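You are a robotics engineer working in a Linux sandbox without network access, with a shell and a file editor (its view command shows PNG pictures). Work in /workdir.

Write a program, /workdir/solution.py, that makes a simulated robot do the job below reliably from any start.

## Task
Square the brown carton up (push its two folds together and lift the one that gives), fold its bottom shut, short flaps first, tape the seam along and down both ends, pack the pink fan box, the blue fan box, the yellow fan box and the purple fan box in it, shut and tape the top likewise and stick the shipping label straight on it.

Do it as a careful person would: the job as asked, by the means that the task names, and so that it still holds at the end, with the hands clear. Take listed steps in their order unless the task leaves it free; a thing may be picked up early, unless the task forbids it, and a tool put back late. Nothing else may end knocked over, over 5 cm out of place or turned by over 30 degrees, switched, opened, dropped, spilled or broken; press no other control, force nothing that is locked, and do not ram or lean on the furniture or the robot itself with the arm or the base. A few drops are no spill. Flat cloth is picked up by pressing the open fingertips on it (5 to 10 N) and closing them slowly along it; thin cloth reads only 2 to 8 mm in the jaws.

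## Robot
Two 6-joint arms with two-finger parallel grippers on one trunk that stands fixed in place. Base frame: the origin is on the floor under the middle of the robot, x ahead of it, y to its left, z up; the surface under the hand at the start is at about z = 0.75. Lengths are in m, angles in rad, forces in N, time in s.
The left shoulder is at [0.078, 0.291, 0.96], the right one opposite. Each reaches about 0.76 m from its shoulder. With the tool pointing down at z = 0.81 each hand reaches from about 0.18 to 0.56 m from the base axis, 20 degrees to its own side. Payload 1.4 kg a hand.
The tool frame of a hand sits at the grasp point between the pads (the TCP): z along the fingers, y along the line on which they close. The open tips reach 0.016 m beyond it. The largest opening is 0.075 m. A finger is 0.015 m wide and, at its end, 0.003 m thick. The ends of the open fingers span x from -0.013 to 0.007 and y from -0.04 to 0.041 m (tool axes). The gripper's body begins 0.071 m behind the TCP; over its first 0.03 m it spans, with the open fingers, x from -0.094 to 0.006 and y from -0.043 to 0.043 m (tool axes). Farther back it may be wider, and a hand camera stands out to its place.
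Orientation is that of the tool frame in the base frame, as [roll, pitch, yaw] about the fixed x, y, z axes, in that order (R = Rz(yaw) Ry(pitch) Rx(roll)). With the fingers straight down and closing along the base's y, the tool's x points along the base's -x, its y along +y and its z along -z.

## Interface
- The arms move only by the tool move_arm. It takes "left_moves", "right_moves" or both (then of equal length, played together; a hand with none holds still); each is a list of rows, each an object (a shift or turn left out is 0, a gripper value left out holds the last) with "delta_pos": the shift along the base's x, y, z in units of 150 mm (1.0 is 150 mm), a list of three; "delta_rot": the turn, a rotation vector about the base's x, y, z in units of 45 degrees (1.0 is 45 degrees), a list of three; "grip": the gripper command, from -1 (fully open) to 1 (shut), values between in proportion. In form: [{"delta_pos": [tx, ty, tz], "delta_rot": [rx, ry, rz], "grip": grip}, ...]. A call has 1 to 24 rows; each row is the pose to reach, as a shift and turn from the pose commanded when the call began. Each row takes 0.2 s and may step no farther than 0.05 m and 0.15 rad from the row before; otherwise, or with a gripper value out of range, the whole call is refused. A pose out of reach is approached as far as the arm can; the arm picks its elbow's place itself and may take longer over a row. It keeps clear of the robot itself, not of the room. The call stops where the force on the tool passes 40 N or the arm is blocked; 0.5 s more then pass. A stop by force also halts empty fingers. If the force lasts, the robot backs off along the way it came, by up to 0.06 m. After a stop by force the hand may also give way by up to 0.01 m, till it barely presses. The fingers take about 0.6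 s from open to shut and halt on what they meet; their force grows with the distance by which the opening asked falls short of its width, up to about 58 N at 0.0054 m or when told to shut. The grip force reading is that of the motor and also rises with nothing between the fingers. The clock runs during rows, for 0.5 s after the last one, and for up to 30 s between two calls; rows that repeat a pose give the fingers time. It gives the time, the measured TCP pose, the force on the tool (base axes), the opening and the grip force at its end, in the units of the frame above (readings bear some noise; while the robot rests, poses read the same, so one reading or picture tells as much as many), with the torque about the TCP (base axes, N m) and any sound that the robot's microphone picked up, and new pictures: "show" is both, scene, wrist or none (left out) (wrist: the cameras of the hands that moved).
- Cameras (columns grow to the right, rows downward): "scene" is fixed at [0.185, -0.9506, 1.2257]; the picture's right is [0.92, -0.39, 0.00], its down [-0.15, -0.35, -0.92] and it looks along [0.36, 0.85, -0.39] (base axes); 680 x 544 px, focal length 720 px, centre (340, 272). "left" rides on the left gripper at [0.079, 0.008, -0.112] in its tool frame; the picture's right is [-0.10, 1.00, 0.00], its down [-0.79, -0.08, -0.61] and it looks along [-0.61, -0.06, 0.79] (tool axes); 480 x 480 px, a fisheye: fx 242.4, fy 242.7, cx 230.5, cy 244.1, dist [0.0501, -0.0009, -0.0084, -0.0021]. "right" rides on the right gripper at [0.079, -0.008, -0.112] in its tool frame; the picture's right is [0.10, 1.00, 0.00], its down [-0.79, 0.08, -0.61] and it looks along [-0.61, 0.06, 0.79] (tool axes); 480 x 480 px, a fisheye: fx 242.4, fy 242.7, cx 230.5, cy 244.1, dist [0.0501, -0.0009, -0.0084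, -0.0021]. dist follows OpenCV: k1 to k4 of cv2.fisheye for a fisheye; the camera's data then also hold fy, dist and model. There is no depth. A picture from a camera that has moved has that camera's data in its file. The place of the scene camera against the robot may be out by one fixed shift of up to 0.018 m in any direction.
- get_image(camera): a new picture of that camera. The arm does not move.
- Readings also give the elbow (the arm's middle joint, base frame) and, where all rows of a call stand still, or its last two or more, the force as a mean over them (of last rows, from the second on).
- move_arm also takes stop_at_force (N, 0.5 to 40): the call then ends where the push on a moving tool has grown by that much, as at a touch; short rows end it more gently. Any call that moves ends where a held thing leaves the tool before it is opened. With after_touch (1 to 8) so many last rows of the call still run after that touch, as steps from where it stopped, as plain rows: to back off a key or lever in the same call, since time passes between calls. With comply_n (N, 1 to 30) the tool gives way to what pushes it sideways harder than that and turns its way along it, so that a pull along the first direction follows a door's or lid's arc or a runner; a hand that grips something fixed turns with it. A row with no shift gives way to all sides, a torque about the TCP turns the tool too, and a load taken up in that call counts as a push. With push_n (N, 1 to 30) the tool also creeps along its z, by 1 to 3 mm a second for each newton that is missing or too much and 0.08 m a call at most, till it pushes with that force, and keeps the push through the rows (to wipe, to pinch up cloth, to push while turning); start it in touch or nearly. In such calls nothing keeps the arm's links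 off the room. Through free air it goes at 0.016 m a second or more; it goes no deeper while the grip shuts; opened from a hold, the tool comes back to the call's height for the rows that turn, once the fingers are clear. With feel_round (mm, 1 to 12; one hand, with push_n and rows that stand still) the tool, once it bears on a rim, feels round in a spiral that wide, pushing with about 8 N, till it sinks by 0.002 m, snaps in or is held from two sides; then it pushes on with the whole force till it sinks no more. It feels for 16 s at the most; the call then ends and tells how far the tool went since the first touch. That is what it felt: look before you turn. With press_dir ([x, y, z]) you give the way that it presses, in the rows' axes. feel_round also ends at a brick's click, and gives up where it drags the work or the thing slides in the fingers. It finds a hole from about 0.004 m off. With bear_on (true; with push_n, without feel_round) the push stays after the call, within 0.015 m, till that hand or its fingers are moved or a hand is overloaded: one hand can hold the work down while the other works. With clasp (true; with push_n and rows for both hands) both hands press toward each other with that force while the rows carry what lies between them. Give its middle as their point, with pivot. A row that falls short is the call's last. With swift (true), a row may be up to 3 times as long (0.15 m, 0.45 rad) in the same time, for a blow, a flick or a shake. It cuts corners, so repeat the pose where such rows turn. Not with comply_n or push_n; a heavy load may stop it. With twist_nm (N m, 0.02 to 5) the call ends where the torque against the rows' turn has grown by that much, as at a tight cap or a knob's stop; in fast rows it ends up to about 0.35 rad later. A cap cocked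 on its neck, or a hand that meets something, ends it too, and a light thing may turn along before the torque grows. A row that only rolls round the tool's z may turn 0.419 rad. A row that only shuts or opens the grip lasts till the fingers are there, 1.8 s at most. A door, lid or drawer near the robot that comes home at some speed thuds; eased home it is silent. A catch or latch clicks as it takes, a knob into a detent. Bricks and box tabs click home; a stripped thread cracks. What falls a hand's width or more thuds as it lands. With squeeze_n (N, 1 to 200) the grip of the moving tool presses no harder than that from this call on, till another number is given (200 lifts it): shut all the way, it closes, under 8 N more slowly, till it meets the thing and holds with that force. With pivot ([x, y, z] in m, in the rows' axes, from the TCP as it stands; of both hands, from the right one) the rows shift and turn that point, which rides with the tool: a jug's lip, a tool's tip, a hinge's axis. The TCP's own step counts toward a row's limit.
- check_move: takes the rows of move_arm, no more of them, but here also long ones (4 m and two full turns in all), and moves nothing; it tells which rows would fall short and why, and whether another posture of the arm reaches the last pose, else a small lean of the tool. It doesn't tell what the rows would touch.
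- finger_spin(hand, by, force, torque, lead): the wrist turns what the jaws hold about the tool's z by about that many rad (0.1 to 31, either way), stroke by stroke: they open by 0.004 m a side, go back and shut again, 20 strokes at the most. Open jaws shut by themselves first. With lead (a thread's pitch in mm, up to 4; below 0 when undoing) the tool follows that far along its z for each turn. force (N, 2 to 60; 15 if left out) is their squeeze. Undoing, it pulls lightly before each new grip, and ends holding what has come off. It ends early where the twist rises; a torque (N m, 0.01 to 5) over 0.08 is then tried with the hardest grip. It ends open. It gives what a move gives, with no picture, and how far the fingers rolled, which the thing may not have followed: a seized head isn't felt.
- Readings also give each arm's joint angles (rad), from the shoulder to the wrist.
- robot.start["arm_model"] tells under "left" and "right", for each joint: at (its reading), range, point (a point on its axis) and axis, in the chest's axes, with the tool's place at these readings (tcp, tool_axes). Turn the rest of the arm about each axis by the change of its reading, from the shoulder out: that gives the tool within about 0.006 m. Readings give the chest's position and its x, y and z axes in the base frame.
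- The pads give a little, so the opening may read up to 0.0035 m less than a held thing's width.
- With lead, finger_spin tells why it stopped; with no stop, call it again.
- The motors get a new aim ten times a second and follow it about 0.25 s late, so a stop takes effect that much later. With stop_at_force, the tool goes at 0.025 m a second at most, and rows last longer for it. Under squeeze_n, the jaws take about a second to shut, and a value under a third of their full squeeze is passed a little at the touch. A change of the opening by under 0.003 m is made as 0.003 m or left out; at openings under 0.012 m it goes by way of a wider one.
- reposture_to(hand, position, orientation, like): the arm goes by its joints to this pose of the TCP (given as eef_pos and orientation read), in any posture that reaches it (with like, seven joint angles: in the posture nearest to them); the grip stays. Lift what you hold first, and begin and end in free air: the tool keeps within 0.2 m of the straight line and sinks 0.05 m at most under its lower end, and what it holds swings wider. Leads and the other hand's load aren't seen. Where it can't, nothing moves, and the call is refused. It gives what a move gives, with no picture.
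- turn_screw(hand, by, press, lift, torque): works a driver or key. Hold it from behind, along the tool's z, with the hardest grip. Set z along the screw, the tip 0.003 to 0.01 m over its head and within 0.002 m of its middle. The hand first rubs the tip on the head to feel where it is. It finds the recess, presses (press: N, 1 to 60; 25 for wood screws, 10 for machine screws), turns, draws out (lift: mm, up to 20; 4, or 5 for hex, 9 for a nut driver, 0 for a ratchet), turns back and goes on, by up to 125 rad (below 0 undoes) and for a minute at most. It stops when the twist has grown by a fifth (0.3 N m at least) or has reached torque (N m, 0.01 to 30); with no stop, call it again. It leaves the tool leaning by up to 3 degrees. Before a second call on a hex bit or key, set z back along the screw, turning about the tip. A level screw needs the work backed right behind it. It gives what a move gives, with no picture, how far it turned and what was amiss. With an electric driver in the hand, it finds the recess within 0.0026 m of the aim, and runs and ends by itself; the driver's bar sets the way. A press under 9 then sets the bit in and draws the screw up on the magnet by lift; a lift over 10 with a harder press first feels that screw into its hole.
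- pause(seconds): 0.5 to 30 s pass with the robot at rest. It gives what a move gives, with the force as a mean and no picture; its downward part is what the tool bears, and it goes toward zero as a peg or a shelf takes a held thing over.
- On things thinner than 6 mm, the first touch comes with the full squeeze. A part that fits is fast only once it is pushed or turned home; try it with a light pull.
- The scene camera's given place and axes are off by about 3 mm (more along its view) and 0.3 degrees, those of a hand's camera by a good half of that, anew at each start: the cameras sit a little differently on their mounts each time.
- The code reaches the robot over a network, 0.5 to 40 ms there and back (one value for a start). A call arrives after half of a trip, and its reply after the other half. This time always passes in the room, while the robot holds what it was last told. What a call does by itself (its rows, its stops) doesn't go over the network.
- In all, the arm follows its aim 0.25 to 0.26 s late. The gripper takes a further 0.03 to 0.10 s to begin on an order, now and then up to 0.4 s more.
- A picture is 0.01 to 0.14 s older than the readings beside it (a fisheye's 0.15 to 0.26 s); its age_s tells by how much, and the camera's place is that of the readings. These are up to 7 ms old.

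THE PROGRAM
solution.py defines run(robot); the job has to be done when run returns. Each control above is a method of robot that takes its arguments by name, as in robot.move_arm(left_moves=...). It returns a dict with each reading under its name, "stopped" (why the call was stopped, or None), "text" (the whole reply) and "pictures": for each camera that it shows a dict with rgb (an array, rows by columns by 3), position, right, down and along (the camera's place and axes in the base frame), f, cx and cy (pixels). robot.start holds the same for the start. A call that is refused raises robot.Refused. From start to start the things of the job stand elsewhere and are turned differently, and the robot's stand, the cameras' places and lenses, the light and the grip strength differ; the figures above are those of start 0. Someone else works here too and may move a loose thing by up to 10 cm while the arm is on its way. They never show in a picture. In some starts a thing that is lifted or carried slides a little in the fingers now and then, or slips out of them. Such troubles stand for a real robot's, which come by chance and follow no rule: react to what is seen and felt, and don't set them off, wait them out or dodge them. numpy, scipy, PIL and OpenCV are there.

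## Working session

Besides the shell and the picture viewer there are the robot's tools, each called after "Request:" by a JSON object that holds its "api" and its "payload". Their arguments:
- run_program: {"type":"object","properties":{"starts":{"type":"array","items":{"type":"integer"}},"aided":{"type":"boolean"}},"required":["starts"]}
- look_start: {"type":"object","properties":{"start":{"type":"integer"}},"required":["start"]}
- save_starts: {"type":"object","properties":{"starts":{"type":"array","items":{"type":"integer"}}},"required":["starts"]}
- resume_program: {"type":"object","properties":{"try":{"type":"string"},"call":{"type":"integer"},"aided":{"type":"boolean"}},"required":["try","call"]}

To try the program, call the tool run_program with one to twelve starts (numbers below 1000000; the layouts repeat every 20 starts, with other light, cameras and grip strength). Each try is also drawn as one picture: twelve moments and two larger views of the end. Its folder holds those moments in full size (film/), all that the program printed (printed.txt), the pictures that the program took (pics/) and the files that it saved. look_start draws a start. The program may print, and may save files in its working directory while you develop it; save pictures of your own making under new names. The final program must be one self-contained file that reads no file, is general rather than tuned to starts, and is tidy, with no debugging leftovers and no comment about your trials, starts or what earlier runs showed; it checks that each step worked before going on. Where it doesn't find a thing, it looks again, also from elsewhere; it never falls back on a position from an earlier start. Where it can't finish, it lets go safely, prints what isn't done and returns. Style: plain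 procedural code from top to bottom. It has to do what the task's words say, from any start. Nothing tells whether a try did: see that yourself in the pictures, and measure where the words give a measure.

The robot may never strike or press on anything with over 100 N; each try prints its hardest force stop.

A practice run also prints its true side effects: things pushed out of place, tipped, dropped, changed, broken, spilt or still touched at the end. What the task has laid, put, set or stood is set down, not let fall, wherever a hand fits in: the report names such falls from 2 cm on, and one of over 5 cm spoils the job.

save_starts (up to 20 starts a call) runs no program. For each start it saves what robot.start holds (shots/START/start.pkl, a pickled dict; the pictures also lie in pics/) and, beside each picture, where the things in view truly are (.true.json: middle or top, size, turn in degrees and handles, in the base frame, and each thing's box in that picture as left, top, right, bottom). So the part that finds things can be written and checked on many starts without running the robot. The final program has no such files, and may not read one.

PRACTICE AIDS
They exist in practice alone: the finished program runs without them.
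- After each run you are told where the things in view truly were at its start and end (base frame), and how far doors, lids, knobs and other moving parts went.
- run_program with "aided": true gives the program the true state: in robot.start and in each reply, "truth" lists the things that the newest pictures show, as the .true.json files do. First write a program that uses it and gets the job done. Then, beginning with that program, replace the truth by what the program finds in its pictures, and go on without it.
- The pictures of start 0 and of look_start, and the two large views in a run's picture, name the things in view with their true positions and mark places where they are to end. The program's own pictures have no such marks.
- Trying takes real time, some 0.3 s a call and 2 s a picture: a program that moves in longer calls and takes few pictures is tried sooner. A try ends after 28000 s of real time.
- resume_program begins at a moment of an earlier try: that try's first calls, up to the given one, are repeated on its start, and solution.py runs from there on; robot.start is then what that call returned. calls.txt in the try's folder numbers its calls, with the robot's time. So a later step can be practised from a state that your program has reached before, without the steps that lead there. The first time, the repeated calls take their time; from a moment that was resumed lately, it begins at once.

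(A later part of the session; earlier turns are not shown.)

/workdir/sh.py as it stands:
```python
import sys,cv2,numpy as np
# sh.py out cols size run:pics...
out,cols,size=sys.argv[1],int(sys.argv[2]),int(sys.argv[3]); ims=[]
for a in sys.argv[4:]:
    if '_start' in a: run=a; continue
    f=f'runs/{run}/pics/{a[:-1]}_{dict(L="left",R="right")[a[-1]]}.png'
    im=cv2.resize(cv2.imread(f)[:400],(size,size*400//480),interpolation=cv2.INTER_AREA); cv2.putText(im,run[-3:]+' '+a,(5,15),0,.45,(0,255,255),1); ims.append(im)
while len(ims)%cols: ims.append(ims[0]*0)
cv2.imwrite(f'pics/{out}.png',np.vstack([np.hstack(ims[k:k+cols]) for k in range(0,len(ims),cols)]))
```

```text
truly, at the end (base frame, m): brown carton middle [0.342, -0.221, 0.802], turned 129.0 degrees; brown carton inside top [0.409, -0.166, 0.758], turned 129.0 degrees; shipping label middle [0.439, -0.146, 0.855], turned -143.0 degrees; red tape gun middle [0.391, -0.466, 0.779], turned 0.0 degrees; brown carton front top flap middle [0.376, -0.193, 0.853], turned to 90.1 degrees (shut 90.0, open 0.0); brown carton left top flap middle [0.456, -0.225, 0.849], turned to 89.9 degrees (shut 90.0, open 0.0); brown carton left wall middle [0.484, -0.258, 0.802], turned to 87.7 degrees (shut 90.0, open 0.0); small pink plug middle [0.275, -0.714, 0.754], turned 0.0 degrees; small black plug middle [0.319, -0.714, 0.754], turned 0.0 degrees; brown carton front bottom flap middle [0.376, -0.193, 0.752], turned to 90.0 degrees (shut 90.0, open 0.0); small white plug middle [0.363, -0.714, 0.754], turned 0.0 degrees; small purple plug middle [0.407, -0.714, 0.754], turned 0.0 degrees; brown carton back top flap middle [0.439, -0.133, 0.853], turned to 90.1 degrees (shut 90.0, open 0.0); brown carton right top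 flap middle [0.359, -0.101, 0.849], turned to 90.2 degrees (shut 90.0, open 0.0); brown carton right wall middle [0.331, -0.069, 0.802], turned to 87.7 degrees (shut 90.0, open 0.0); brown carton back wall middle [0.473, -0.106, 0.802], turned to 92.3 degrees (shut 90.0, open 0.0)
truly, parts that move: brown carton left bottom flap turns from 90 (shut) to 0 (open) degrees: 0 at the start, 0 to 148.4 on the way, 89.7 at the end; brown carton left wall turns from 90 (shut) to 0 (open) degrees: 2 at the start, 2 to 135 on the way, 87.7 at the end; brown carton front bottom flap turns from 90 (shut) to 0 (open) degrees: 0 at the start, -2.2 to 90.4 on the way, 90 at the end; brown carton left top flap turns from 90 (shut) to 0 (open) degrees: 0 at the start, 0 to 97.5 on the way, 89.9 at the end; brown carton back bottom flap turns from 90 (shut) to 0 (open) degrees: 0 at the start, -2.3 to 90.6 on the way, 90 at the end; brown carton back wall turns from 90 (shut) to 0 (open) degrees: 178 at the start, 45 to 178 on the way, 92.3 at the end; brown carton front top flap turns from 90 (shut) to 0 (open) degrees: 0 at the start, -110.9 to 90.3 on the way, 90.1 at the end; brown carton right bottom flap turns from 90 (shut) to 0 (open) degrees: -0 at the start, -0 to 166.8 on the way, 89.7 at the end
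The carton is packed, taped and labelled.

start 250: the program ran to its end; ended at 2041 s after 1006 calls; force stops 0; side effects: none; picture: runs/082_start250/film.png
truly, at the start (base frame, m): brown carton middle [0.421, -0.031, 0.752], turned -96.0 degrees; pink fan box middle [0.337, 0.195, 0.77], turned 4.0 degrees; brown carton inside top [0.376, -0.026, 0.838], turned -96.0 degrees; blue fan box middle [0.51, 0.237, 0.77], turned 23.0 degrees; yellow fan box middle [0.634, 0.054, 0.77], turned -28.0 degrees; purple fan box middle [0.65, 0.192, 0.77], turned 79.0 degrees; shipping label middle [0.716, -0.307, 0.825], turned -120.0 degrees; brown carton back bottom flap middle [0.311, -0.191, 0.762], turned to 0.0 degrees (shut 90.0, open 0.0); brown carton front bottom flap middle [0.327, -0.022, 0.752], turned to 0.0 degrees (shut 90.0, open 0.0); brown carton right bottom flap middle [0.311, -0.226, 0.755], turned to -0.0 degrees (shut 90.0, open 0.0); brown carton back wall middle [0.404, -0.2, 0.762], turned to 178.0 degrees (shut 90.0, open 0.0); brown carton left bottom flap middle [0.335, 0.013, 0.759], turned to 0.0 degrees (shut 90.0, open 0.0); brown carton left wall middle [0.424, 0.004, 0.759], turned to 2.0 degrees (shut 90.0, open 0.0); brown carton back top flap middle [0.497, -0.209, 0.762], turned to 0.0 degrees (shut 90.0, open 0.0); brown carton front top flap middle [0.514, -0.04, 0.752], turned to 0.0 degrees (shut 90.0, open 0.0); brown carton left top flap middle [0.514, -0.005, 0.759], turned to 0.0 degrees (shut 90.0, open 0.0)
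truly, at the end (base frame, m): brown carton middle [0.323, -0.218, 0.802], turned 128.0 degrees; shipping label middle [0.421, -0.213, 0.855], turned 132.0 degrees; brown carton left top flap middle [0.436, -0.225, 0.849], turned to 89.7 degrees (shut 90.0, open 0.0); brown carton front top flap middle [0.356, -0.191, 0.853], turned to 89.9 degrees (shut 90.0, open 0.0); brown carton left wall middle [0.464, -0.257, 0.802], turned to 87.7 degrees (shut 90.0, open 0.0); brown carton back top flap middle [0.421, -0.132, 0.853], turned to 90.0 degrees (shut 90.0, open 0.0); brown carton right top flap middle [0.341, -0.099, 0.849], turned to 90.2 degrees (shut 90.0, open 0.0); brown carton back wall middle [0.455, -0.106, 0.802], turned to 92.3 degrees (shut 90.0, open 0.0); brown carton right wall middle [0.313, -0.066, 0.802], turned to 87.7 degrees (shut 90.0, open 0.0); brown carton back bottom flap middle [0.421, -0.132, 0.752], turned to 90.0 degrees (shut 90.0, open 0.0); red tape gun middle [0.476, -0.437, 0.779], turned -1.0 degrees; label feeder middle [0.739, -0.32, 0.787], turned -120.0 degrees; small white plug middle [0.413, -0.664, 0.754], turned 0.0 degrees; small purple plug middle [0.457, -0.664, 0.754], turned 0.0 degrees; small black plug middle [0.369, -0.664, 0.754], turned 0.0 degrees
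truly, parts that move: brown carton back bottom flap turns from 90 (shut) to 0 (open) degrees: 0 at the start, -1 to 90.5 on the way, 90 at the end; brown carton front bottom flap turns from 90 (shut) to 0 (open) degrees: 0 at the start, -0.6 to 90.4 on the way, 90 at the end; brown carton right bottom flap turns from 90 (shut) to 0 (open) degrees: -0 at the start, -0 to 164.5 on the way, 89.7 at the end; brown carton back wall turns from 90 (shut) to 0 (open) degrees: 178 at the start, 45.8 to 178 on the way, 92.3 at the end; brown carton left bottom flap turns from 90 (shut) to 0 (open) degrees: 0 at the start, 0 to 150.6 on the way, 89.7 at the end; brown carton left wall turns from 90 (shut) to 0 (open) degrees: 2 at the start, 2 to 134.2 on the way, 87.7 at the end; brown carton back top flap turns from 90 (shut) to 0 (open) degrees: 0 at the start, -1 to 90.3 on the way, 90 at the end; brown carton front top flap turns from 90 (shut) to 0 (open) degrees: 0 at the start, -106.3 to 90.3 on the way, 89.9 at the end
A move was refused: row 3 steps farther than a row can; nothing moved
Trouble: the label does not sit straight on the carton
Trouble: the carton does not stand as it should
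Trouble: the label does not sit straight on the carton
Trouble: the carton does not stand as it should
Trouble: the label does not sit straight on the carton
Trouble: the carton does not stand as it should
Not done: smooth the label down

start 251: the program ran to its end; ended at 1746 s after 835 calls; force stops 0; side effects: none; picture: runs/082_start251/film.png
truly, at the start (base frame, m): brown carton middle [0.409, 0.025, 0.752], turned -57.0 degrees; pink fan box middle [0.342, 0.241, 0.77], turned 30.0 degrees; brown carton inside top [0.371, 0.001, 0.838], turned -57.0 degrees; blue fan box middle [0.366, 0.363, 0.77], turned -3.0 degrees; yellow fan box middle [0.633, 0.202, 0.77], turned -143.0 degrees; purple fan box middle [0.509, 0.319, 0.77], turned 3.0 degrees; shipping label middle [0.743, -0.209, 0.825], turned -74.0 degrees; brown carton left bottom flap middle [0.314, 0.006, 0.759], turned to 0.0 degrees (shut 90.0, open 0.0); brown carton front bottom flap middle [0.33, -0.026, 0.752], turned to 0.0 degrees (shut 90.0, open 0.0); brown carton left wall middle [0.39, 0.055, 0.759], turned to 2.0 degrees (shut 90.0, open 0.0); brown carton back bottom flap middle [0.422, -0.169, 0.762], turned to 0.0 degrees (shut 90.0, open 0.0); brown carton back wall middle [0.501, -0.118, 0.762], turned to 178.0 degrees (shut 90.0, open 0.0); brown carton left top flap middle [0.466, 0.103, 0.759], turned to 0.0 degrees (shut 90.0, open 0.0); brown carton front top flap middle [0.488, 0.076, 0.752], turned to 0.0 degrees (shut 90.0, open 0.0); brown carton back top flap middle [0.58, -0.067, 0.762], turned to 0.0 degrees (shut 90.0, open 0.0); red tape gun middle [0.468, -0.391, 0.779], turned 24.0 degrees
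truly, at the end (base frame, m): brown carton middle [0.346, -0.223, 0.802], turned 129.0 degrees; brown carton inside top [0.413, -0.169, 0.758], turned 129.0 degrees; shipping label middle [0.446, -0.138, 0.855], turned -141.0 degrees; small pink plug middle [0.325, -0.614, 0.754], turned 0.0 degrees; small black plug middle [0.369, -0.614, 0.754], turned 0.0 degrees; red tape gun middle [0.471, -0.392, 0.779], turned 26.0 degrees; brown carton front top flap middle [0.379, -0.196, 0.853], turned to 90.0 degrees (shut 90.0, open 0.0); small white plug middle [0.413, -0.614, 0.754], turned 0.0 degrees; brown carton left top flap middle [0.459, -0.229, 0.849], turned to 89.8 degrees (shut 90.0, open 0.0); brown carton left wall middle [0.487, -0.261, 0.802], turned to 87.7 degrees (shut 90.0, open 0.0); small purple plug middle [0.457, -0.614, 0.754], turned 0.0 degrees; brown carton front bottom flap middle [0.379, -0.196, 0.752], turned to 90.0 degrees (shut 90.0, open 0.0); brown carton back top flap middle [0.444, -0.136, 0.853], turned to 90.0 degrees (shut 90.0, open 0.0); brown carton right top flap middle [0.364, -0.104, 0.849], turned to 90.3 degrees (shut 90.0, open 0.0); white test fan middle [0.598, -0.61, 0.804], turned -180.0 degrees; brown carton right wall middle [0.336, -0.071, 0.802], turned to 87.7 degrees (shut 90.0, open 0.0)
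truly, parts that move: brown carton left bottom flap turns from 90 (shut) to 0 (open) degrees: 0 at the start, 0 to 147.5 on the way, 89.7 at the end; brown carton front bottom flap turns from 90 (shut) to 0 (open) degrees: 0 at the start, -3.7 to 90.4 on the way, 90 at the end; brown carton left wall turns from 90 (shut) to 0 (open) degrees: 2 at the start, 2 to 134 on the way, 87.7 at the end; brown carton back bottom flap turns from 90 (shut) to 0 (open) degrees: 0 at the start, -3.5 to 90.5 on the way, 90 at the end; brown carton back wall turns from 90 (shut) to 0 (open) degrees: 178 at the start, 46 to 178 on the way, 92.3 at the end; brown carton left top flap turns from 90 (shut) to 0 (open) degrees: 0 at the start, 0 to 97.4 on the way, 89.8 at the end; brown carton front top flap turns from 90 (shut) to 0 (open) degrees: 0 at the start, -110.2 to 90.3 on the way, 90 at the end; brown carton back top flap turns from 90 (shut) to 0 (open) degrees: 0 at the start, -1.2 to 90.3 on the way, 90 at the end
The carton is packed, taped and labelled.

start 253: the program ran to its end; ended at 1675 s after 786 calls; force stops 0; side effects: none; picture: runs/082_start253/film.png
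truly, at the start (base frame, m): brown carton middle [0.343, -0.151, 0.752], turned -102.0 degrees; pink fan box middle [0.369, 0.044, 0.77], turned -9.0 degrees; brown carton inside top [0.299, -0.142, 0.838], turned -102.0 degrees; blue fan box middle [0.404, 0.143, 0.77], turned -7.0 degrees; yellow fan box middle [0.589, -0.082, 0.77], turned -64.0 degrees; purple fan box middle [0.556, 0.098, 0.77], turned 167.0 degrees; shipping label middle [0.64, -0.422, 0.825], turned -95.0 degrees; brown carton back wall middle [0.308, -0.317, 0.762], turned to 178.0 degrees (shut 90.0, open 0.0); brown carton back bottom flap middle [0.216, -0.298, 0.762], turned to 0.0 degrees (shut 90.0, open 0.0); brown carton back top flap middle [0.4, -0.336, 0.762], turned to 0.0 degrees (shut 90.0, open 0.0); brown carton right wall middle [0.301, -0.352, 0.755], turned to 2.0 degrees (shut 90.0, open 0.0); brown carton left wall middle [0.35, -0.117, 0.759], turned to 2.0 degrees (shut 90.0, open 0.0); brown carton front bottom flap middle [0.251, -0.132, 0.752], turned to 0.0 degrees (shut 90.0, open 0.0); brown carton front top flap middle [0.434, -0.17, 0.752], turned to 0.0 degrees (shut 90.0, open 0.0); brown carton right bottom flap middle [0.213, -0.333, 0.755], turned to -0.0 degrees (shut 90.0, open 0.0); brown carton left bottom flap middle [0.262, -0.098, 0.759], turned to 0.0 degrees (shut 90.0, open 0.0)
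truly, at the end (base frame, m): brown carton middle [0.34, -0.226, 0.802], turned 132.0 degrees; brown carton inside top [0.405, -0.168, 0.758], turned 132.0 degrees; shipping label middle [0.372, -0.19, 0.855], turned -139.0 degrees; red tape gun middle [0.405, -0.54, 0.779], turned 0.0 degrees; brown carton front top flap middle [0.372, -0.198, 0.853], turned to 90.2 degrees (shut 90.0, open 0.0); brown carton left top flap middle [0.454, -0.226, 0.849], turned to 90.0 degrees (shut 90.0, open 0.0); brown carton left wall middle [0.484, -0.257, 0.802], turned to 87.7 degrees (shut 90.0, open 0.0); brown carton front bottom flap middle [0.372, -0.198, 0.752], turned to 90.0 degrees (shut 90.0, open 0.0); brown carton back top flap middle [0.433, -0.135, 0.853], turned to 90.0 degrees (shut 90.0, open 0.0); brown carton right top flap middle [0.352, -0.106, 0.849], turned to 90.2 degrees (shut 90.0, open 0.0); brown carton right wall middle [0.322, -0.075, 0.802], turned to 87.7 degrees (shut 90.0, open 0.0); brown carton back wall middle [0.465, -0.106, 0.802], turned to 92.3 degrees (shut 90.0, open 0.0); small pink plug middle [0.275, -0.814, 0.754], turned 0.0 degrees; small black plug middle [0.319, -0.814, 0.754], turned 0.0 degrees; label feeder middle [0.666, -0.425, 0.787], turned -95.0 degrees; small white plug middle [0.363, -0.814, 0.754], turned 0.0 degrees
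truly, parts that move: brown carton back wall turns from 90 (shut) to 0 (open) degrees: 178 at the start, 45 to 178 on the way, 92.3 at the end; brown carton back bottom flap turns from 90 (shut) to 0 (open) degrees: 0 at the start, 0 to 90.6 on the way, 90 at the end; brown carton back top flap turns from 90 (shut) to 0 (open) degrees: 0 at the start, -0.6 to 90.3 on the way, 90 at the end; brown carton right wall turns from 90 (shut) to 0 (open) degrees: 2 at the start, 2 to 135 on the way, 87.7 at the end; brown carton left wall turns from 90 (shut) to 0 (open) degrees: 2 at the start, 2 to 135 on the way, 87.7 at the end; brown carton front bottom flap turns from 90 (shut) to 0 (open) degrees: 0 at the start, 0 to 90.4 on the way, 90 at the end; brown carton front top flap turns from 90 (shut) to 0 (open) degrees: 0 at the start, -106.1 to 90.3 on the way, 90.2 at the end; brown carton right bottom flap turns from 90 (shut) to 0 (open) degrees: -0 at the start, -0 to 166.9 on the way, 89.7 at the end
The carton is packed, taped and labelled.

start 254: the program ran to its end; ended at 1804 s after 885 calls; force stops 0; side effects: none; picture: runs/082_start254/film.png
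truly, at the start (base frame, m): brown carton middle [0.472, -0.019, 0.752], turned -83.0 degrees; pink fan box middle [0.435, 0.195, 0.77], turned 2.0 degrees; brown carton inside top [0.428, -0.024, 0.838], turned -83.0 degrees; blue fan box middle [0.435, 0.285, 0.77], turned -3.0 degrees; yellow fan box middle [0.69, 0.085, 0.77], turned -109.0 degrees; purple fan box middle [0.594, 0.232, 0.77], turned 20.0 degrees; shipping label middle [0.73, -0.28, 0.825], turned -90.0 degrees; brown carton front bottom flap middle [0.379, -0.03, 0.752], turned to 0.0 degrees (shut 90.0, open 0.0); brown carton left bottom flap middle [0.378, 0.005, 0.759], turned to 0.0 degrees (shut 90.0, open 0.0); brown carton back bottom flap middle [0.399, -0.199, 0.762], turned to 0.0 degrees (shut 90.0, open 0.0); brown carton right bottom flap middle [0.407, -0.233, 0.755], turned to -0.0 degrees (shut 90.0, open 0.0); brown carton left wall middle [0.468, 0.016, 0.759], turned to 2.0 degrees (shut 90.0, open 0.0); brown carton back wall middle [0.492, -0.188, 0.762], turned to 178.0 degrees (shut 90.0, open 0.0); brown carton right wall middle [0.496, -0.223, 0.755], turned to 2.0 degrees (shut 90.0, open 0.0); brown carton left top flap middle [0.557, 0.027, 0.759], turned to 0.0 degrees (shut 90.0, open 0.0); brown carton front top flap middle [0.565, -0.008, 0.752], turned to 0.0 degrees (shut 90.0, open 0.0)
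truly, at the end (base frame, m): brown carton middle [0.368, -0.221, 0.802], turned 131.0 degrees; blue fan box middle [0.457, -0.199, 0.777], turned 43.0 degrees; yellow fan box middle [0.422, -0.155, 0.775], turned -137.0 degrees; purple fan box middle [0.461, -0.197, 0.817], turned -139.0 degrees; shipping label middle [0.73, -0.28, 0.825], turned -90.0 degrees; brown carton back top flap middle [0.469, -0.126, 0.879], turned to 53.4 degrees (shut 90.0, open 0.0); brown carton back wall middle [0.496, -0.103, 0.802], turned to 92.1 degrees (shut 90.0, open 0.0); brown carton left top flap middle [0.482, -0.223, 0.85], turned to 88.7 degrees (shut 90.0, open 0.0); brown carton left wall middle [0.512, -0.255, 0.802], turned to 87.9 degrees (shut 90.0, open 0.0); label feeder middle [0.756, -0.28, 0.787], turned -90.0 degrees; brown carton front top flap middle [0.392, -0.201, 0.883], turned to 46.0 degrees (shut 90.0, open 0.0); red tape gun middle [0.69, -0.379, 0.799], turned 139.0 degrees; brown carton right top flap middle [0.382, -0.102, 0.849], turned to 89.6 degrees (shut 90.0, open 0.0); brown carton right wall middle [0.352, -0.07, 0.802], turned to 87.9 degrees (shut 90.0, open 0.0); carton leaflet middle [0.864, 0.06, 0.883], turned -90.0 degrees
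truly, parts that move: brown carton front bottom flap turns from 90 (shut) to 0 (open) degrees: 0 at the start, 0 to 90.4 on the way, 90 at the end; brown carton left bottom flap turns from 90 (shut) to 0 (open) degrees: 0 at the start, 0 to 142.1 on the way, 89.7 at the end; brown carton back bottom flap turns from 90 (shut) to 0 (open) degrees: 0 at the start, 0 to 90.6 on the way, 90 at the end; brown carton right bottom flap turns from 90 (shut) to 0 (open) degrees: -0 at the start, -0 to 167.1 on the way, 89.7 at the end; brown carton left wall turns from 90 (shut) to 0 (open) degrees: 2 at the start, 2 to 134.2 on the way, 87.9 at the end; brown carton back wall turns from 90 (shut) to 0 (open) degrees: 178 at the start, 45.8 to 178 on the way, 92.1 at the end; brown carton right wall turns from 90 (shut) to 0 (open) degrees: 2 at the start, 2 to 134.2 on the way, 87.9 at the end; brown carton left top flap turns from 90 (shut) to 0 (open) degrees: 0 at the start, 0 to 97.5 on the way, 88.7 at the end
The left hand has lost the pink box.
The right hand has lost the pink box.
The right hand has lost the yellow box.
The right hand has lost the gun.
Trouble: there is no room to reach the gun
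Trouble: there is no room to reach the gun
Trouble: there is no room to reach the gun
Not done: tape the top, put the tape gun back, lay the label on, smooth the label down

start 256: the program ran to its end; ended at 1818 s after 857 calls; force stops 0; side effects: none; picture: runs/082_start256/film.png
truly, at the start (base frame, m): brown carton middle [0.392, -0.031, 0.752], turned -96.0 degrees; pink fan box middle [0.234, 0.123, 0.77], turned 5.0 degrees; brown carton inside top [0.348, -0.026, 0.838], turned -96.0 degrees; blue fan box middle [0.281, 0.211, 0.77], turned 10.0 degrees; yellow fan box middle [0.47, 0.161, 0.77], turned -6.0 degrees; purple fan box middle [0.513, 0.243, 0.77], turned -8.0 degrees; shipping label middle [0.605, -0.375, 0.825], turned -66.0 degrees; brown carton back bottom flap middle [0.281, -0.19, 0.762], turned to 0.0 degrees (shut 90.0, open 0.0); brown carton front bottom flap middle [0.299, -0.021, 0.752], turned to 0.0 degrees (shut 90.0, open 0.0); brown carton back wall middle [0.375, -0.2, 0.762], turned to 178.0 degrees (shut 90.0, open 0.0); brown carton left bottom flap middle [0.306, 0.013, 0.759], turned to 0.0 degrees (shut 90.0, open 0.0); brown carton left wall middle [0.396, 0.004, 0.759], turned to 2.0 degrees (shut 90.0, open 0.0); brown carton right bottom flap middle [0.282, -0.225, 0.755], turned to -0.0 degrees (shut 90.0, open 0.0); brown carton right wall middle [0.371, -0.235, 0.755], turned to 2.0 degrees (shut 90.0, open 0.0); brown carton back top flap middle [0.468, -0.209, 0.762], turned to 0.0 degrees (shut 90.0, open 0.0); brown carton front top flap middle [0.485, -0.04, 0.752], turned to 0.0 degrees (shut 90.0, open 0.0)
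truly, at the end (base frame, m): brown carton middle [0.311, -0.217, 0.802], turned 123.0 degrees; brown carton inside top [0.384, -0.17, 0.758], turned 123.0 degrees; shipping label middle [0.413, -0.143, 0.855], turned 33.0 degrees; red tape gun middle [0.321, -0.45, 0.779], turned 12.0 degrees; brown carton left top flap middle [0.423, -0.234, 0.849], turned to 89.9 degrees (shut 90.0, open 0.0); brown carton front top flap middle [0.347, -0.193, 0.853], turned to 90.0 degrees (shut 90.0, open 0.0); brown carton left wall middle [0.448, -0.269, 0.802], turned to 87.7 degrees (shut 90.0, open 0.0); small black plug middle [0.269, -0.714, 0.754], turned 0.0 degrees; small white plug middle [0.313, -0.714, 0.754], turned 0.0 degrees; small pink plug middle [0.225, -0.714, 0.754], turned 0.0 degrees; brown carton front bottom flap middle [0.347, -0.193, 0.752], turned to 90.0 degrees (shut 90.0, open 0.0); small purple plug middle [0.357, -0.714, 0.754], turned 0.0 degrees; brown carton back top flap middle [0.417, -0.14, 0.853], turned to 90.1 degrees (shut 90.0, open 0.0); brown carton right top flap middle [0.34, -0.1, 0.849], turned to 90.6 degrees (shut 90.0, open 0.0); white test fan middle [0.498, -0.71, 0.804], turned -180.0 degrees; label feeder middle [0.628, -0.364, 0.787], turned -66.0 degrees
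truly, parts that move: brown carton back bottom flap turns from 90 (shut) to 0 (open) degrees: 0 at the start, -0.9 to 90.5 on the way, 90 at the end; brown carton front bottom flap turns from 90 (shut) to 0 (open) degrees: 0 at the start, 0 to 90.3 on the way, 90 at the end; brown carton back wall turns from 90 (shut) to 0 (open) degrees: 178 at the start, 45 to 178 on the way, 92.3 at the end; brown carton left bottom flap turns from 90 (shut) to 0 (open) degrees: 0 at the start, 0 to 148.4 on the way, 89.7 at the end; brown carton left wall turns from 90 (shut) to 0 (open) degrees: 2 at the start, 2 to 135 on the way, 87.7 at the end; brown carton right bottom flap turns from 90 (shut) to 0 (open) degrees: -0 at the start, -0 to 165 on the way, 89.7 at the end; brown carton right wall turns from 90 (shut) to 0 (open) degrees: 2 at the start, 2 to 135 on the way, 87.7 at the end; brown carton back top flap turns from 90 (shut) to 0 (open) degrees: 0 at the start, -0.4 to 90.3 on the way, 90.1 at the end
The carton is packed, taped and labelled.

start 260: the program ran to its end; ended at 1702 s after 794 calls; force stops 0; side effects: none; picture: runs/082_start260/film.png
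truly, at the start (base frame, m): brown carton middle [0.32, -0.072, 0.752], turned -89.0 degrees; pink fan box middle [0.319, 0.108, 0.77], turned -3.0 degrees; brown carton inside top [0.275, -0.072, 0.838], turned -89.0 degrees; blue fan box middle [0.286, 0.208, 0.77], turned -5.0 degrees; yellow fan box middle [0.575, 0.018, 0.77], turned 71.0 degrees; purple fan box middle [0.529, 0.16, 0.77], turned 161.0 degrees; shipping label middle [0.677, -0.366, 0.825], turned -119.0 degrees; brown carton back wall middle [0.321, -0.242, 0.762], turned to 178.0 degrees (shut 90.0, open 0.0); brown carton back top flap middle [0.415, -0.241, 0.762], turned to 0.0 degrees (shut 90.0, open 0.0); brown carton right wall middle [0.322, -0.277, 0.755], turned to 2.0 degrees (shut 90.0, open 0.0); brown carton right top flap middle [0.412, -0.276, 0.755], turned to -0.0 degrees (shut 90.0, open 0.0); brown carton back bottom flap middle [0.227, -0.243, 0.762], turned to 0.0 degrees (shut 90.0, open 0.0); brown carton right bottom flap middle [0.232, -0.278, 0.755], turned to -0.0 degrees (shut 90.0, open 0.0); brown carton front top flap middle [0.413, -0.071, 0.752], turned to 0.0 degrees (shut 90.0, open 0.0); brown carton left wall middle [0.319, -0.037, 0.759], turned to 2.0 degrees (shut 90.0, open 0.0); brown carton left top flap middle [0.409, -0.036, 0.759], turned to 0.0 degrees (shut 90.0, open 0.0)
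truly, at the end (base frame, m): brown carton middle [0.347, -0.216, 0.802], turned 131.0 degrees; brown carton inside top [0.413, -0.159, 0.758], turned 131.0 degrees; shipping label middle [0.434, -0.135, 0.855], turned -141.0 degrees; red tape gun middle [0.415, -0.461, 0.779], turned 7.0 degrees; brown carton front top flap middle [0.38, -0.188, 0.853], turned to 90.1 degrees (shut 90.0, open 0.0); brown carton left top flap middle [0.461, -0.217, 0.849], turned to 89.8 degrees (shut 90.0, open 0.0); brown carton left wall middle [0.49, -0.249, 0.802], turned to 87.7 degrees (shut 90.0, open 0.0); brown carton front bottom flap middle [0.38, -0.188, 0.752], turned to 90.0 degrees (shut 90.0, open 0.0); brown carton back top flap middle [0.441, -0.126, 0.853], turned to 90.1 degrees (shut 90.0, open 0.0); brown carton right top flap middle [0.36, -0.096, 0.849], turned to 90.3 degrees (shut 90.0, open 0.0); small pink plug middle [0.275, -0.764, 0.754], turned 0.0 degrees; small black plug middle [0.319, -0.764, 0.754], turned 0.0 degrees; small white plug middle [0.363, -0.764, 0.754], turned 0.0 degrees; small purple plug middle [0.407, -0.764, 0.754], turned 0.0 degrees; brown carton right wall middle [0.331, -0.064, 0.802], turned to 87.7 degrees (shut 90.0, open 0.0); brown carton back wall middle [0.474, -0.097, 0.802], turned to 92.3 degrees (shut 90.0, open 0.0)
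truly, parts that move: brown carton back wall turns from 90 (shut) to 0 (open) degrees: 178 at the start, 45 to 178 on the way, 92.3 at the end; brown carton back top flap turns from 90 (shut) to 0 (open) degrees: 0 at the start, -0.5 to 90.3 on the way, 90.1 at the end; brown carton right wall turns from 90 (shut) to 0 (open) degrees: 2 at the start, 2 to 135 on the way, 87.7 at the end; brown carton right top flap turns from 90 (shut) to 0 (open) degrees: -0 at the start, -0 to 150.5 on the way, 90.3 at the end; brown carton back bottom flap turns from 90 (shut) to 0 (open) degrees: 0 at the start, 0 to 90.4 on the way, 90 at the end; brown carton right bottom flap turns from 90 (shut) to 0 (open) degrees: -0 at the start, -0 to 162.6 on the way, 89.7 at the end; brown carton front top flap turns from 90 (shut) to 0 (open) degrees: 0 at the start, -107.9 to 90.3 on the way, 90.1 at the end; brown carton left wall turns from 90 (shut) to 0 (open) degrees: 2 at the start, 2 to 135 on the way, 87.7 at the end
The carton is packed, taped and labelled.
```

```bash
cd /workdir; for s in 245 250 254; do echo -n "$s: "; ls runs/082_start$s/pics | grep png | sort -n | sed 's/.png//;s/_left/L/;s/_right/R/' | awk -v s=$s '(s==245 && $0+0>400 && $0+0<800) || (s!=245 && $0+0>720 && $0+0<960)' | tr '\n' ' '; echo; done; cat parts/pa*.py | grep -v "# dev$"; sed -n '/^def aim/,/^def commanded/p;/^def blend/,/^def set_jaws/p;/^def resync/,/^def connect/p' solution.py
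```

```text
245: 409L 415R 431R 438L 453L 459R 480R 487L 489L 495L 501L 510R 525R 531R 551R 562R 568R 574R 580R 587L 593L 600L 616L 623R 625R 627R 629R 635R 638R 640R 642R 648R 650R 652R 654R 660R 662R 664R 666R 671R 674R 676R 678R 684R 686R 688R 690R 696R 698R 700R 702R 708R 710R 712R 715R 725L 727R 729L 731R 733R 735R 737R 738L 743L 756L 763R 780R 782L 784R 788L 790R 
250: 724R 759R 761L 763R 765L 767R 769L 773R 776R 788R 791R 792R 803L 805L 808L 810L 820L 874L 876R 890L 892R 894L 896R 898L 900R 902L 904R 959L 
254: 749R 751R 753R 755R 758R 776R 778R 780R 790L 793R 795L 797R 799R 801R 803R 805L 807R 809L 811R 842R 844R 846R 848R 850R 852R 854R 864L 866R 868L 870R 874R 876R 878R 880L 882R 884L 886R 914R 916R 918R 920R 923R 925R 927R 937L 939R 941L 943R 945R 947R 949R 


# ---------------------------------------------------------------- the label

PINCH = .015
DROOP = 17
LABEL_BALLS = np.array([(*(Ry(DROOP) @ [x, y, 0] - [.04, 0, 0]), .012) for x in (0, .03, .06, .09) for y in (-.03, 0, .03)])


def label_grip(at, R, slant, side, lean, back=0., up=0.):
    """Fingers above and below the near end of a label, coming in at a slant and bending that end up by a lean."""
    return at + R @ [PINCH - LABEL[0] / 2 - back, -.02 * sin(slant), up], R @ Ry(lean) @ Rz(slant) @ Ry(90) @ Rz(90 * side)


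def laying_options(grip):
    """Ways to lay the label along the seam, in the middle of a long flap."""
    carton, blocks = things['carton'], obstacles('label') + things['label'].blocks[:1]
    for flap, way, lean in product((-1, 1), (-1, 1), range(20, 51, 5)):
        spot = carton.at + carton.R @ [flap * .041, 0, HINGE[FAR] + .002], carton.R @ Rz(90 * way)
        steps = ((lean - 15, 0, .1), (lean - 15, -lean / 4000, .097 * sin(lean)), (lean - 8, -lean / 10000, lean / 1100),
                 (lean, 0, .008), (lean, 0, .012), (lean, .04, .02))
        yield option('right', [label_grip(*spot, *grip, *step) for step in steps], blocks, .002, spot=spot, lean=lean,
                     bonus=-lean / 1000)


def peeling_options(label):
    """Ways to take the label that also let the hand lay it."""
    others = obstacles('label')
    for grip in product(range(-45, 46, 15), (1, -1)):
        for lay, lean in product(ranked(laying_options(grip))[:1], range(0, 51, 5)):
            poses = [label_grip(label.at, label.R, *grip, lean, back * cos(lean / 2), back * sin(lean / 2) + .002) for back in (.03, 0)]
            pick = option('right', poses, others + label.blocks[:1], .04, lean=lean, grip=grip)
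            if pick.room > 0:
                pick.room = min(pick.room, lay.room, .004)
                pick.bonus = lay.bonus - lean / 1000 - abs(grip[0]) / 3000 + min(*gap_to_blocks(pick.balls, others), .02)
                yield pick


def see_label(at, R, views):
    """How far a label that is about at this pose is turned from it, or None if there is none."""
    x, match = fit(lambda x: [solid(block(at + [x[0], x[1], 0], Rz(x[2]) @ R, LABEL))], [NONE], [.004, .004, 4],
                   views, [whiteness(view) for view in views], vec(.02, .02, 20))
    return x[2] if match > .5 else None


def take_label():
    """Peels the label off its feeder and brings it over the carton."""
    for _ in attempts('take the label', 4):
        rest('left')
        look('right', corners_of(things['label'].blocks[1]), (), 70)
        label = find_again('label', 'right')
        pick = best_of(peeling_options(label), 'handle the label')
        travel('right', pick.poses[0], opening=.04)
        settle('right')
        move(.008, right=pick.poses[1])
        settle('right')
        set_jaws(squeeze=20, right=0)
        move(.006, right=label_grip(label.at, label.R, *pick.grip, pick.lean, .01, .1))
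        grasp = label_grip(NONE, np.eye(3), *pick.grip, 0)
        arms['right'].load = load_of(grasp, LABEL_BALLS, 0, NONE, -.001)
        planned = ranked(laying_options(pick.grip))
        carton_shows()
        rest('left')
        lay = (ranked(laying_options(pick.grip)) + planned)[0]
        travel('right', lay.poses[0], step=.02)
        settle('right')
        R = lay.spot[1] @ Ry(lay.lean - 15 + DROOP)
        at = lay.poses[0][0] - R @ grasp[0]
        if see_label(at, R, look('left', corners_of(block(at, R, LABEL)), (), 55)) is not None:
            return lay
        arms['right'].load = None


def lay_label():
    """Lays the label down from its far end on, and draws the fingers out from under its near end."""
    lay = take_label()
    rest('left')
    move(.008, right=lay.poses[1])
    move(.004, right=lay.poses[2:4])
    arms['right'].load, link.label_spot, link.rows_per_call = None, lay.spot, 10
    move(grip={'right': .013}, hold=3, right=lay.poses[4])
    move(.004, right=lay.poses[5])


def smooth_label():
    """Presses the whole label down with the fingertips, and looks whether it sits straight."""
    at, R = link.label_spot
    spots = [at + R @ [x, 0, 0] for x in np.linspace(.05, -.05, 9)]
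    dabs = best_of((option('right', [(spot, R @ Ry(lean) @ Rz(turn) @ DOWN) for spot in spots], obstacles('carton'), .05,
                           bonus=-abs(lean) / 1000) for lean, turn in product((0, -10, 10, -20, 20), (0, 180))),
                   'smooth the label').poses
    travel('right', shifted(dabs[0], .03 * UP), opening=.015)
    settle('right')
    for opening in (.015, .05):
        move(grip={'right': opening}, hold=2, right=shifted(dabs[0], .015 * UP))
        for dab in dabs:
            move(.012, hold=1, right=[shifted(dab, .012 * UP), dab, (*dab, -12 * UP)])
            move(.02, right=shifted(dab, .012 * UP))
    move(right=shifted(dabs[-1], .05 * UP))
    askew = see_label(at, R, look_around(corners_of(block(at, R, LABEL)), 70))
    rest(*HANDS)
    if askew is None or abs(askew) > 8:
        raise Stuck('the label does not sit straight on the carton')
def resync(hand):
    """Works out what a hand is commanded to do from where it is and what it feels."""
    arm = arms[hand]
    q, torque = strained(hand)
    p, R, _ = hand_at(hand, q - torque / STIFFNESS)
    force = -felt(hand) * torque.any() - (arm.load.weight if arm.load else 0) * UP
    arm.sent, arm.goal, arm.trim = (p - R @ TIP, R), (*pose(hand), force), NONE


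def connect(robot):
def aim(hand, p, R, force):
    """The TCP pose to command so that the soft arm stands at a pose, bears its load and exerts a force."""
    arm = arms[hand]
    back = turned(-arm.base[3:])
    q = joints_for(hand, SHOULDER[hand] + back @ (p + arm.trim - SHOULDER[hand] - arm.base[:3]), back @ R)[0]
    wrench = np.r_[force, NONE]
    if arm.load:
        lift = arm.load.weight * UP
        wrench = np.r_[force + lift, np.cross(R @ arm.load.point, force) + np.cross(R @ arm.load.centre, lift)]
    torque = hand_at(hand, q)[2].T @ wrench
    torque = torque / max(1, abs(torque / STIFFNESS).max() / MOST_GIVE)
    q = q + torque / STIFFNESS - (arm.errors * error_terms(own_weight(q) - torque)).sum(0)
    p, R, _ = hand_at(hand, np.clip(q, LOW + .01, HIGH - .01))
    return p - R @ TIP, R


def commanded_shape(hand, p, R, force=NONE):
def blend(a, b, share):
    return a[0] + (b[0] - a[0]) * share, turned(turn_of(b[1] @ a[1].T) * share) @ a[1], a[2] + (b[2] - a[2]) * share


def stride(a, b, step):
    """The length of the row from one pose to the next, as a share of what is allowed."""
    return max(np.linalg.norm(b[0] - a[0]) / step, np.linalg.norm(turn_of(b[1] @ a[1].T)) / min(.145, .03 + step * 3))


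def move(step=.03, hold=0, grip=None, show=None, squeeze=None, **ways):
    """Moves the named hands together along straight lines through poses, each with an optional force to exert."""
    ways = {hand: way if isinstance(way, list) else [way] for hand, way in ways.items()}
    ways = {hand: [arms[hand].goal] + [(*goal, NONE)[:3] for goal in way] for hand, way in ways.items()}
    for hand, way in ways.items():
        if any(joints_for(hand, p, R)[1] < -.15 for p, R, _ in way[1:]):
            raise Stuck('the %s hand cannot reach that far' % hand)
    rows, sent = {hand: [] for hand in ways}, {hand: arms[hand].sent for hand in ways}
    for leg in range(len(next(iter(ways.values()))) - 1):
        count = 1
        while True:
            part = {hand: [blend(*way[leg:leg + 2], (i + 1) / count) for i in range(count)] for hand, way in ways.items()}
            aims = {hand: [aim(hand, *row) for row in [ways[hand][leg]] + part[hand]] for hand in ways}
            longest = max(stride(a, b, step) for line in aims.values() for a, b in zip(line, line[1:]))
            if longest <= 1 and all(stride(sent[hand], aims[hand][1], .049) <= 1 for hand in ways) or count > 200:
                break
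            count = max(count + 1, int(np.ceil(count * longest)))
        for hand in ways:
            rows[hand] += part[hand]
            sent[hand] = aims[hand][-1]
    rows = {hand: line + line[-1:] * hold for hand, line in rows.items()}
    return send(rows, grip, show, **({'squeeze_n': squeeze} if squeeze else {}))


def set_jaws(squeeze=None, **openings):
```

```bash
cd /workdir; rm -f pics/a.png; python3 sh.py a 6 300 082_start245 431R 480R 531R 551R 562R 623R 625R 627R 629R 635R 780R 784R 082_start250 808L 810L 820L 876R 082_start254 778R 780R; sed -n '/^250/p' /dev/null; awk '$1>=745 && $1<=775' runs/082_start250/calls.txt | tr '\n' ';' | sed 's/ s move_arm//g'; grep -n "^BERTHS" -B2 -A2 solution.py; sed -n '/^def find(/,/^def find_again/p;/^def find_box/,/^def /p' solution.py
```

```text
745 1583.2;746 1584.5;747 1585.2;748 1587.0;749 1587.8;750 1593.9;751 1595.0;752 1600.9;753 1603.1;754 1603.9;755 1604.6;756 1605.5;757 1611.7;758 1612.4;759 1617.9;760 1620.2;761 1622.6;762 1623.9;763 1626.5;764 1627.2;765 1631.3;766 1633.9;767 1635.5;768 1636.8;769 1637.5;770 1638.6;771 1640.8;772 1641.9;773 1644.2;774 1645.4;775 1647.7;1977-
1978-BOX_BALLS = np.array([(x, y, 0, .02) for x in (-.045, -.015, .015, .045) for y in (-.008, .008)])
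1979:BERTHS = ((-.052, -.056, 0), (.015, -.042, 0), (.042, .012, 0), (-.043, -.044, BOX[2]))
1980-WORK_PLACES = ((.4, -.16, 38), (.42, -.16, 40), (.385, -.16, 35), (.37, -.16, 32), (.39, -.11, 39), (.39, -.08, 44), (.4, -.045, 50))
1981-
def find_box(colour, views, known):
    images = [box_evidence(view, colour) for view in views]
    z = things[colour].at[2] if known else TABLE + BOX[2] / 2
    start = spot_from_above(views, images, BOX[:2], z + .01, known)
    x, match = fit(lambda x: [solid(box_at(*x, z).blocks[0])], [start] + known, [.006, .006, 6], views, images)
    return box_at(*x, z), match


def find_flat(views, known):
def find(name, views, known):
    """Where a thing lies on the table, and whether the views show it beyond doubt."""
    if name in BOXES:
        thing, match = find_box(name, views, known)
    else:
        thing, match = {'carton': find_flat, 'gun': find_gun, 'label': find_label}[name](views, known)
    return thing, match > (.25 if name in BOXES else .5)


def find_again(name, hand):
```

View /workdir/pics/a.png

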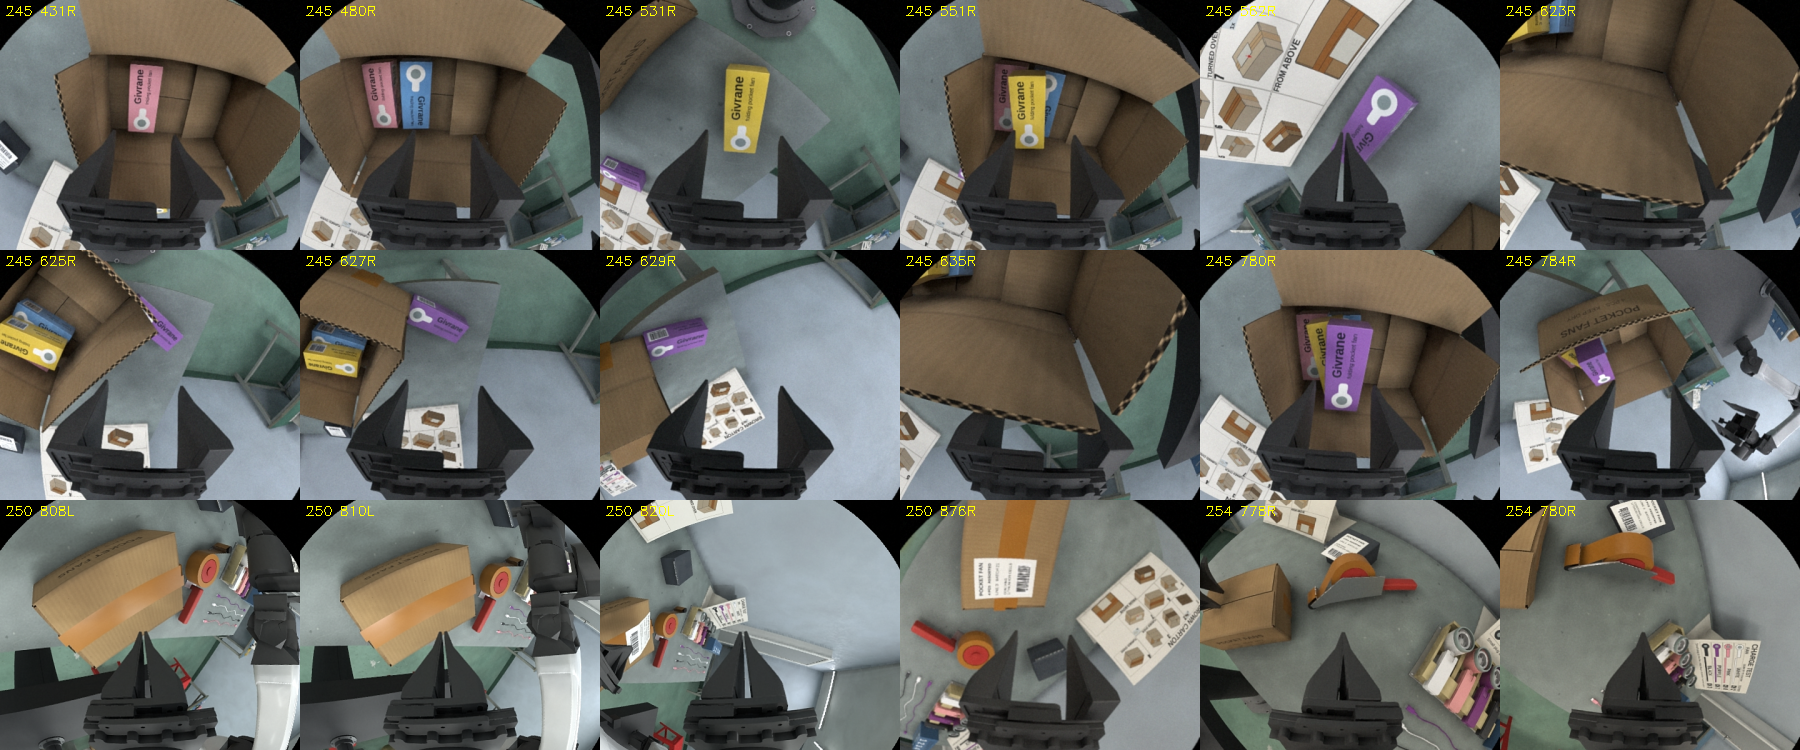

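```bash
cd /workdir; rm -f pics/a.png; grep -v "move_arm$" runs/082_start250/calls.txt | tr '\n' ';'; awk '$1>=728 && $1<=746' runs/082_start250/calls.txt | tr '\n' ';' | sed 's/ s move_arm//g'; echo; ls runs/082_start250/film; python3 sh.py a 4 400 082_start250 791R 792R 803L 820L; sed -n '/^def wait/,/^def route/p;/^def holds/,/^def shape_now/p;/^def carton_shows/,/^# ---/p;/^def joints_for/,/^def hand_at/p;/^def rest/,/^def /p' solution.py
```

```text
78 195.7 s pause;189 443.1 s pause;200 464.6 s pause;613 1324.4 s pause;866 1804.6 s pause;868 1806.8 s pause;885 1835.1 s pause;888 1838.1 s pause;890 1840.3 s pause;892 1842.5 s pause;728 1548.1;729 1552.7;730 1553.4;731 1554.2;732 1557.5;733 1558.2;734 1559.0;735 1559.7;736 1561.0;737 1561.8;738 1562.5;739 1565.4;740 1569.4;741 1573.8;742 1574.5;743 1576.3;744 1577.0;745 1583.2;746 1584.5;
00_0s.png
01_51s.png
02_111s.png
03_180s.png
04_293s.png
05_467s.png
06_718s.png
07_937s.png
08_1168s.png
09_1368s.png
10_1687s.png
11_2041s.png
def joints_for(hand, p, R):
    """Joint angles for one pose or a stack of poses, and the room (rad) left to the nearest limit."""
    w = p - R @ HAND - SHOULDER[hand]
    yaw = np.arctan2(w[..., 1], w[..., 0])
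    c, s = np.cos(yaw)[..., None], np.sin(yaw)[..., None]
    out, side = c * R[..., 0, :] + s * R[..., 1, :], c * R[..., 1, :] - s * R[..., 0, :]
    dip = np.arctan2(-R[..., 2, 2], out[..., 2])
    off_axis = np.hypot(w[..., 0], w[..., 1])
    r = off_axis - .02 - WRIST * np.cos(dip)
    z = w[..., 2] + WRIST * np.sin(dip)
    d = np.hypot(r, z)
    lift = np.pi / 2 - np.arctan2(z, r) - np.arccos(np.clip((UPPER ** 2 + d * d - FORE ** 2) / (2 * UPPER * d), -1, 1))
    elbow = np.pi + FORE_BEND - np.arccos(np.clip((UPPER ** 2 + FORE ** 2 - d * d) / (2 * UPPER * FORE), -1, 1))
    q = np.stack([yaw, lift, elbow, dip + np.pi / 2 - lift - elbow, np.arcsin(np.clip(side[..., 2], -1, 1)),
                  np.arctan2(side[..., 0], side[..., 1])], -1)
    return q, np.minimum(np.minimum(q - LOW, HIGH - q).min(-1), np.minimum(UPPER + FORE - d, off_axis - .09) * 10)


def hand_at(hand, q):
def holds(hand, load):
    return .7 * load.width <= jaws(hand) < load.width + .006


def shape_now(hand):
def wait(seconds):
    link.reply = link.robot.pause(seconds=seconds)


def settle(*hands):
    """Makes up for what hands in free air have come to rest off their goals."""
    for _ in range(3):
        off = {hand: arms[hand].goal[0] - pose(hand)[0] for hand in hands}
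        off = {hand: miss for hand, miss in off.items() if .0015 < np.linalg.norm(miss) < .02}
        if not off:
            return
        for hand in off:
            arms[hand].trim = np.clip(arms[hand].trim + off[hand] * .8, -.01, .01)
        move(**{hand: arms[hand].goal for hand in off})


def behind(hand, goal=None):
    return np.linalg.norm((goal or arms[hand].goal)[0] - pose(hand)[0])


def route(hand, goal, blocks, opening):
def rest(*hands):
    for hand in hands:
        travel(hand, hand_at(hand, np.radians(REST[hand]))[:2])


def box_at(x, y, angle, z=TABLE + BOX[2] / 2):
def carton_shows(flaps=(), shears=False, others=()):
    """Looks at the carton and notes how it stands. Gives the views if it is about as expected or like one of the others."""
    carton, views = things['carton'], []
    points = corners_of(block(carton.at, carton.R, [.18, .25, .2]))
    for _ in range(2):
        views = look_around(points, 60, look_around(points, 35, views))
        seen, match = find_carton(carton, views, flaps, shears)
        for other in others if match < .85 else ():
            seen, match = max((seen, match), find_carton(other, views, flaps, shears), key=lambda found: found[1])
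        if match > .6:
            things['carton'] = seen
            return views
    return []


def see_carton(**doubts):
    views = carton_shows(**doubts)
    if not views:
        raise Stuck('the carton does not stand as it should')
    return views


# ---------------------------------------------------------------- squaring up
```

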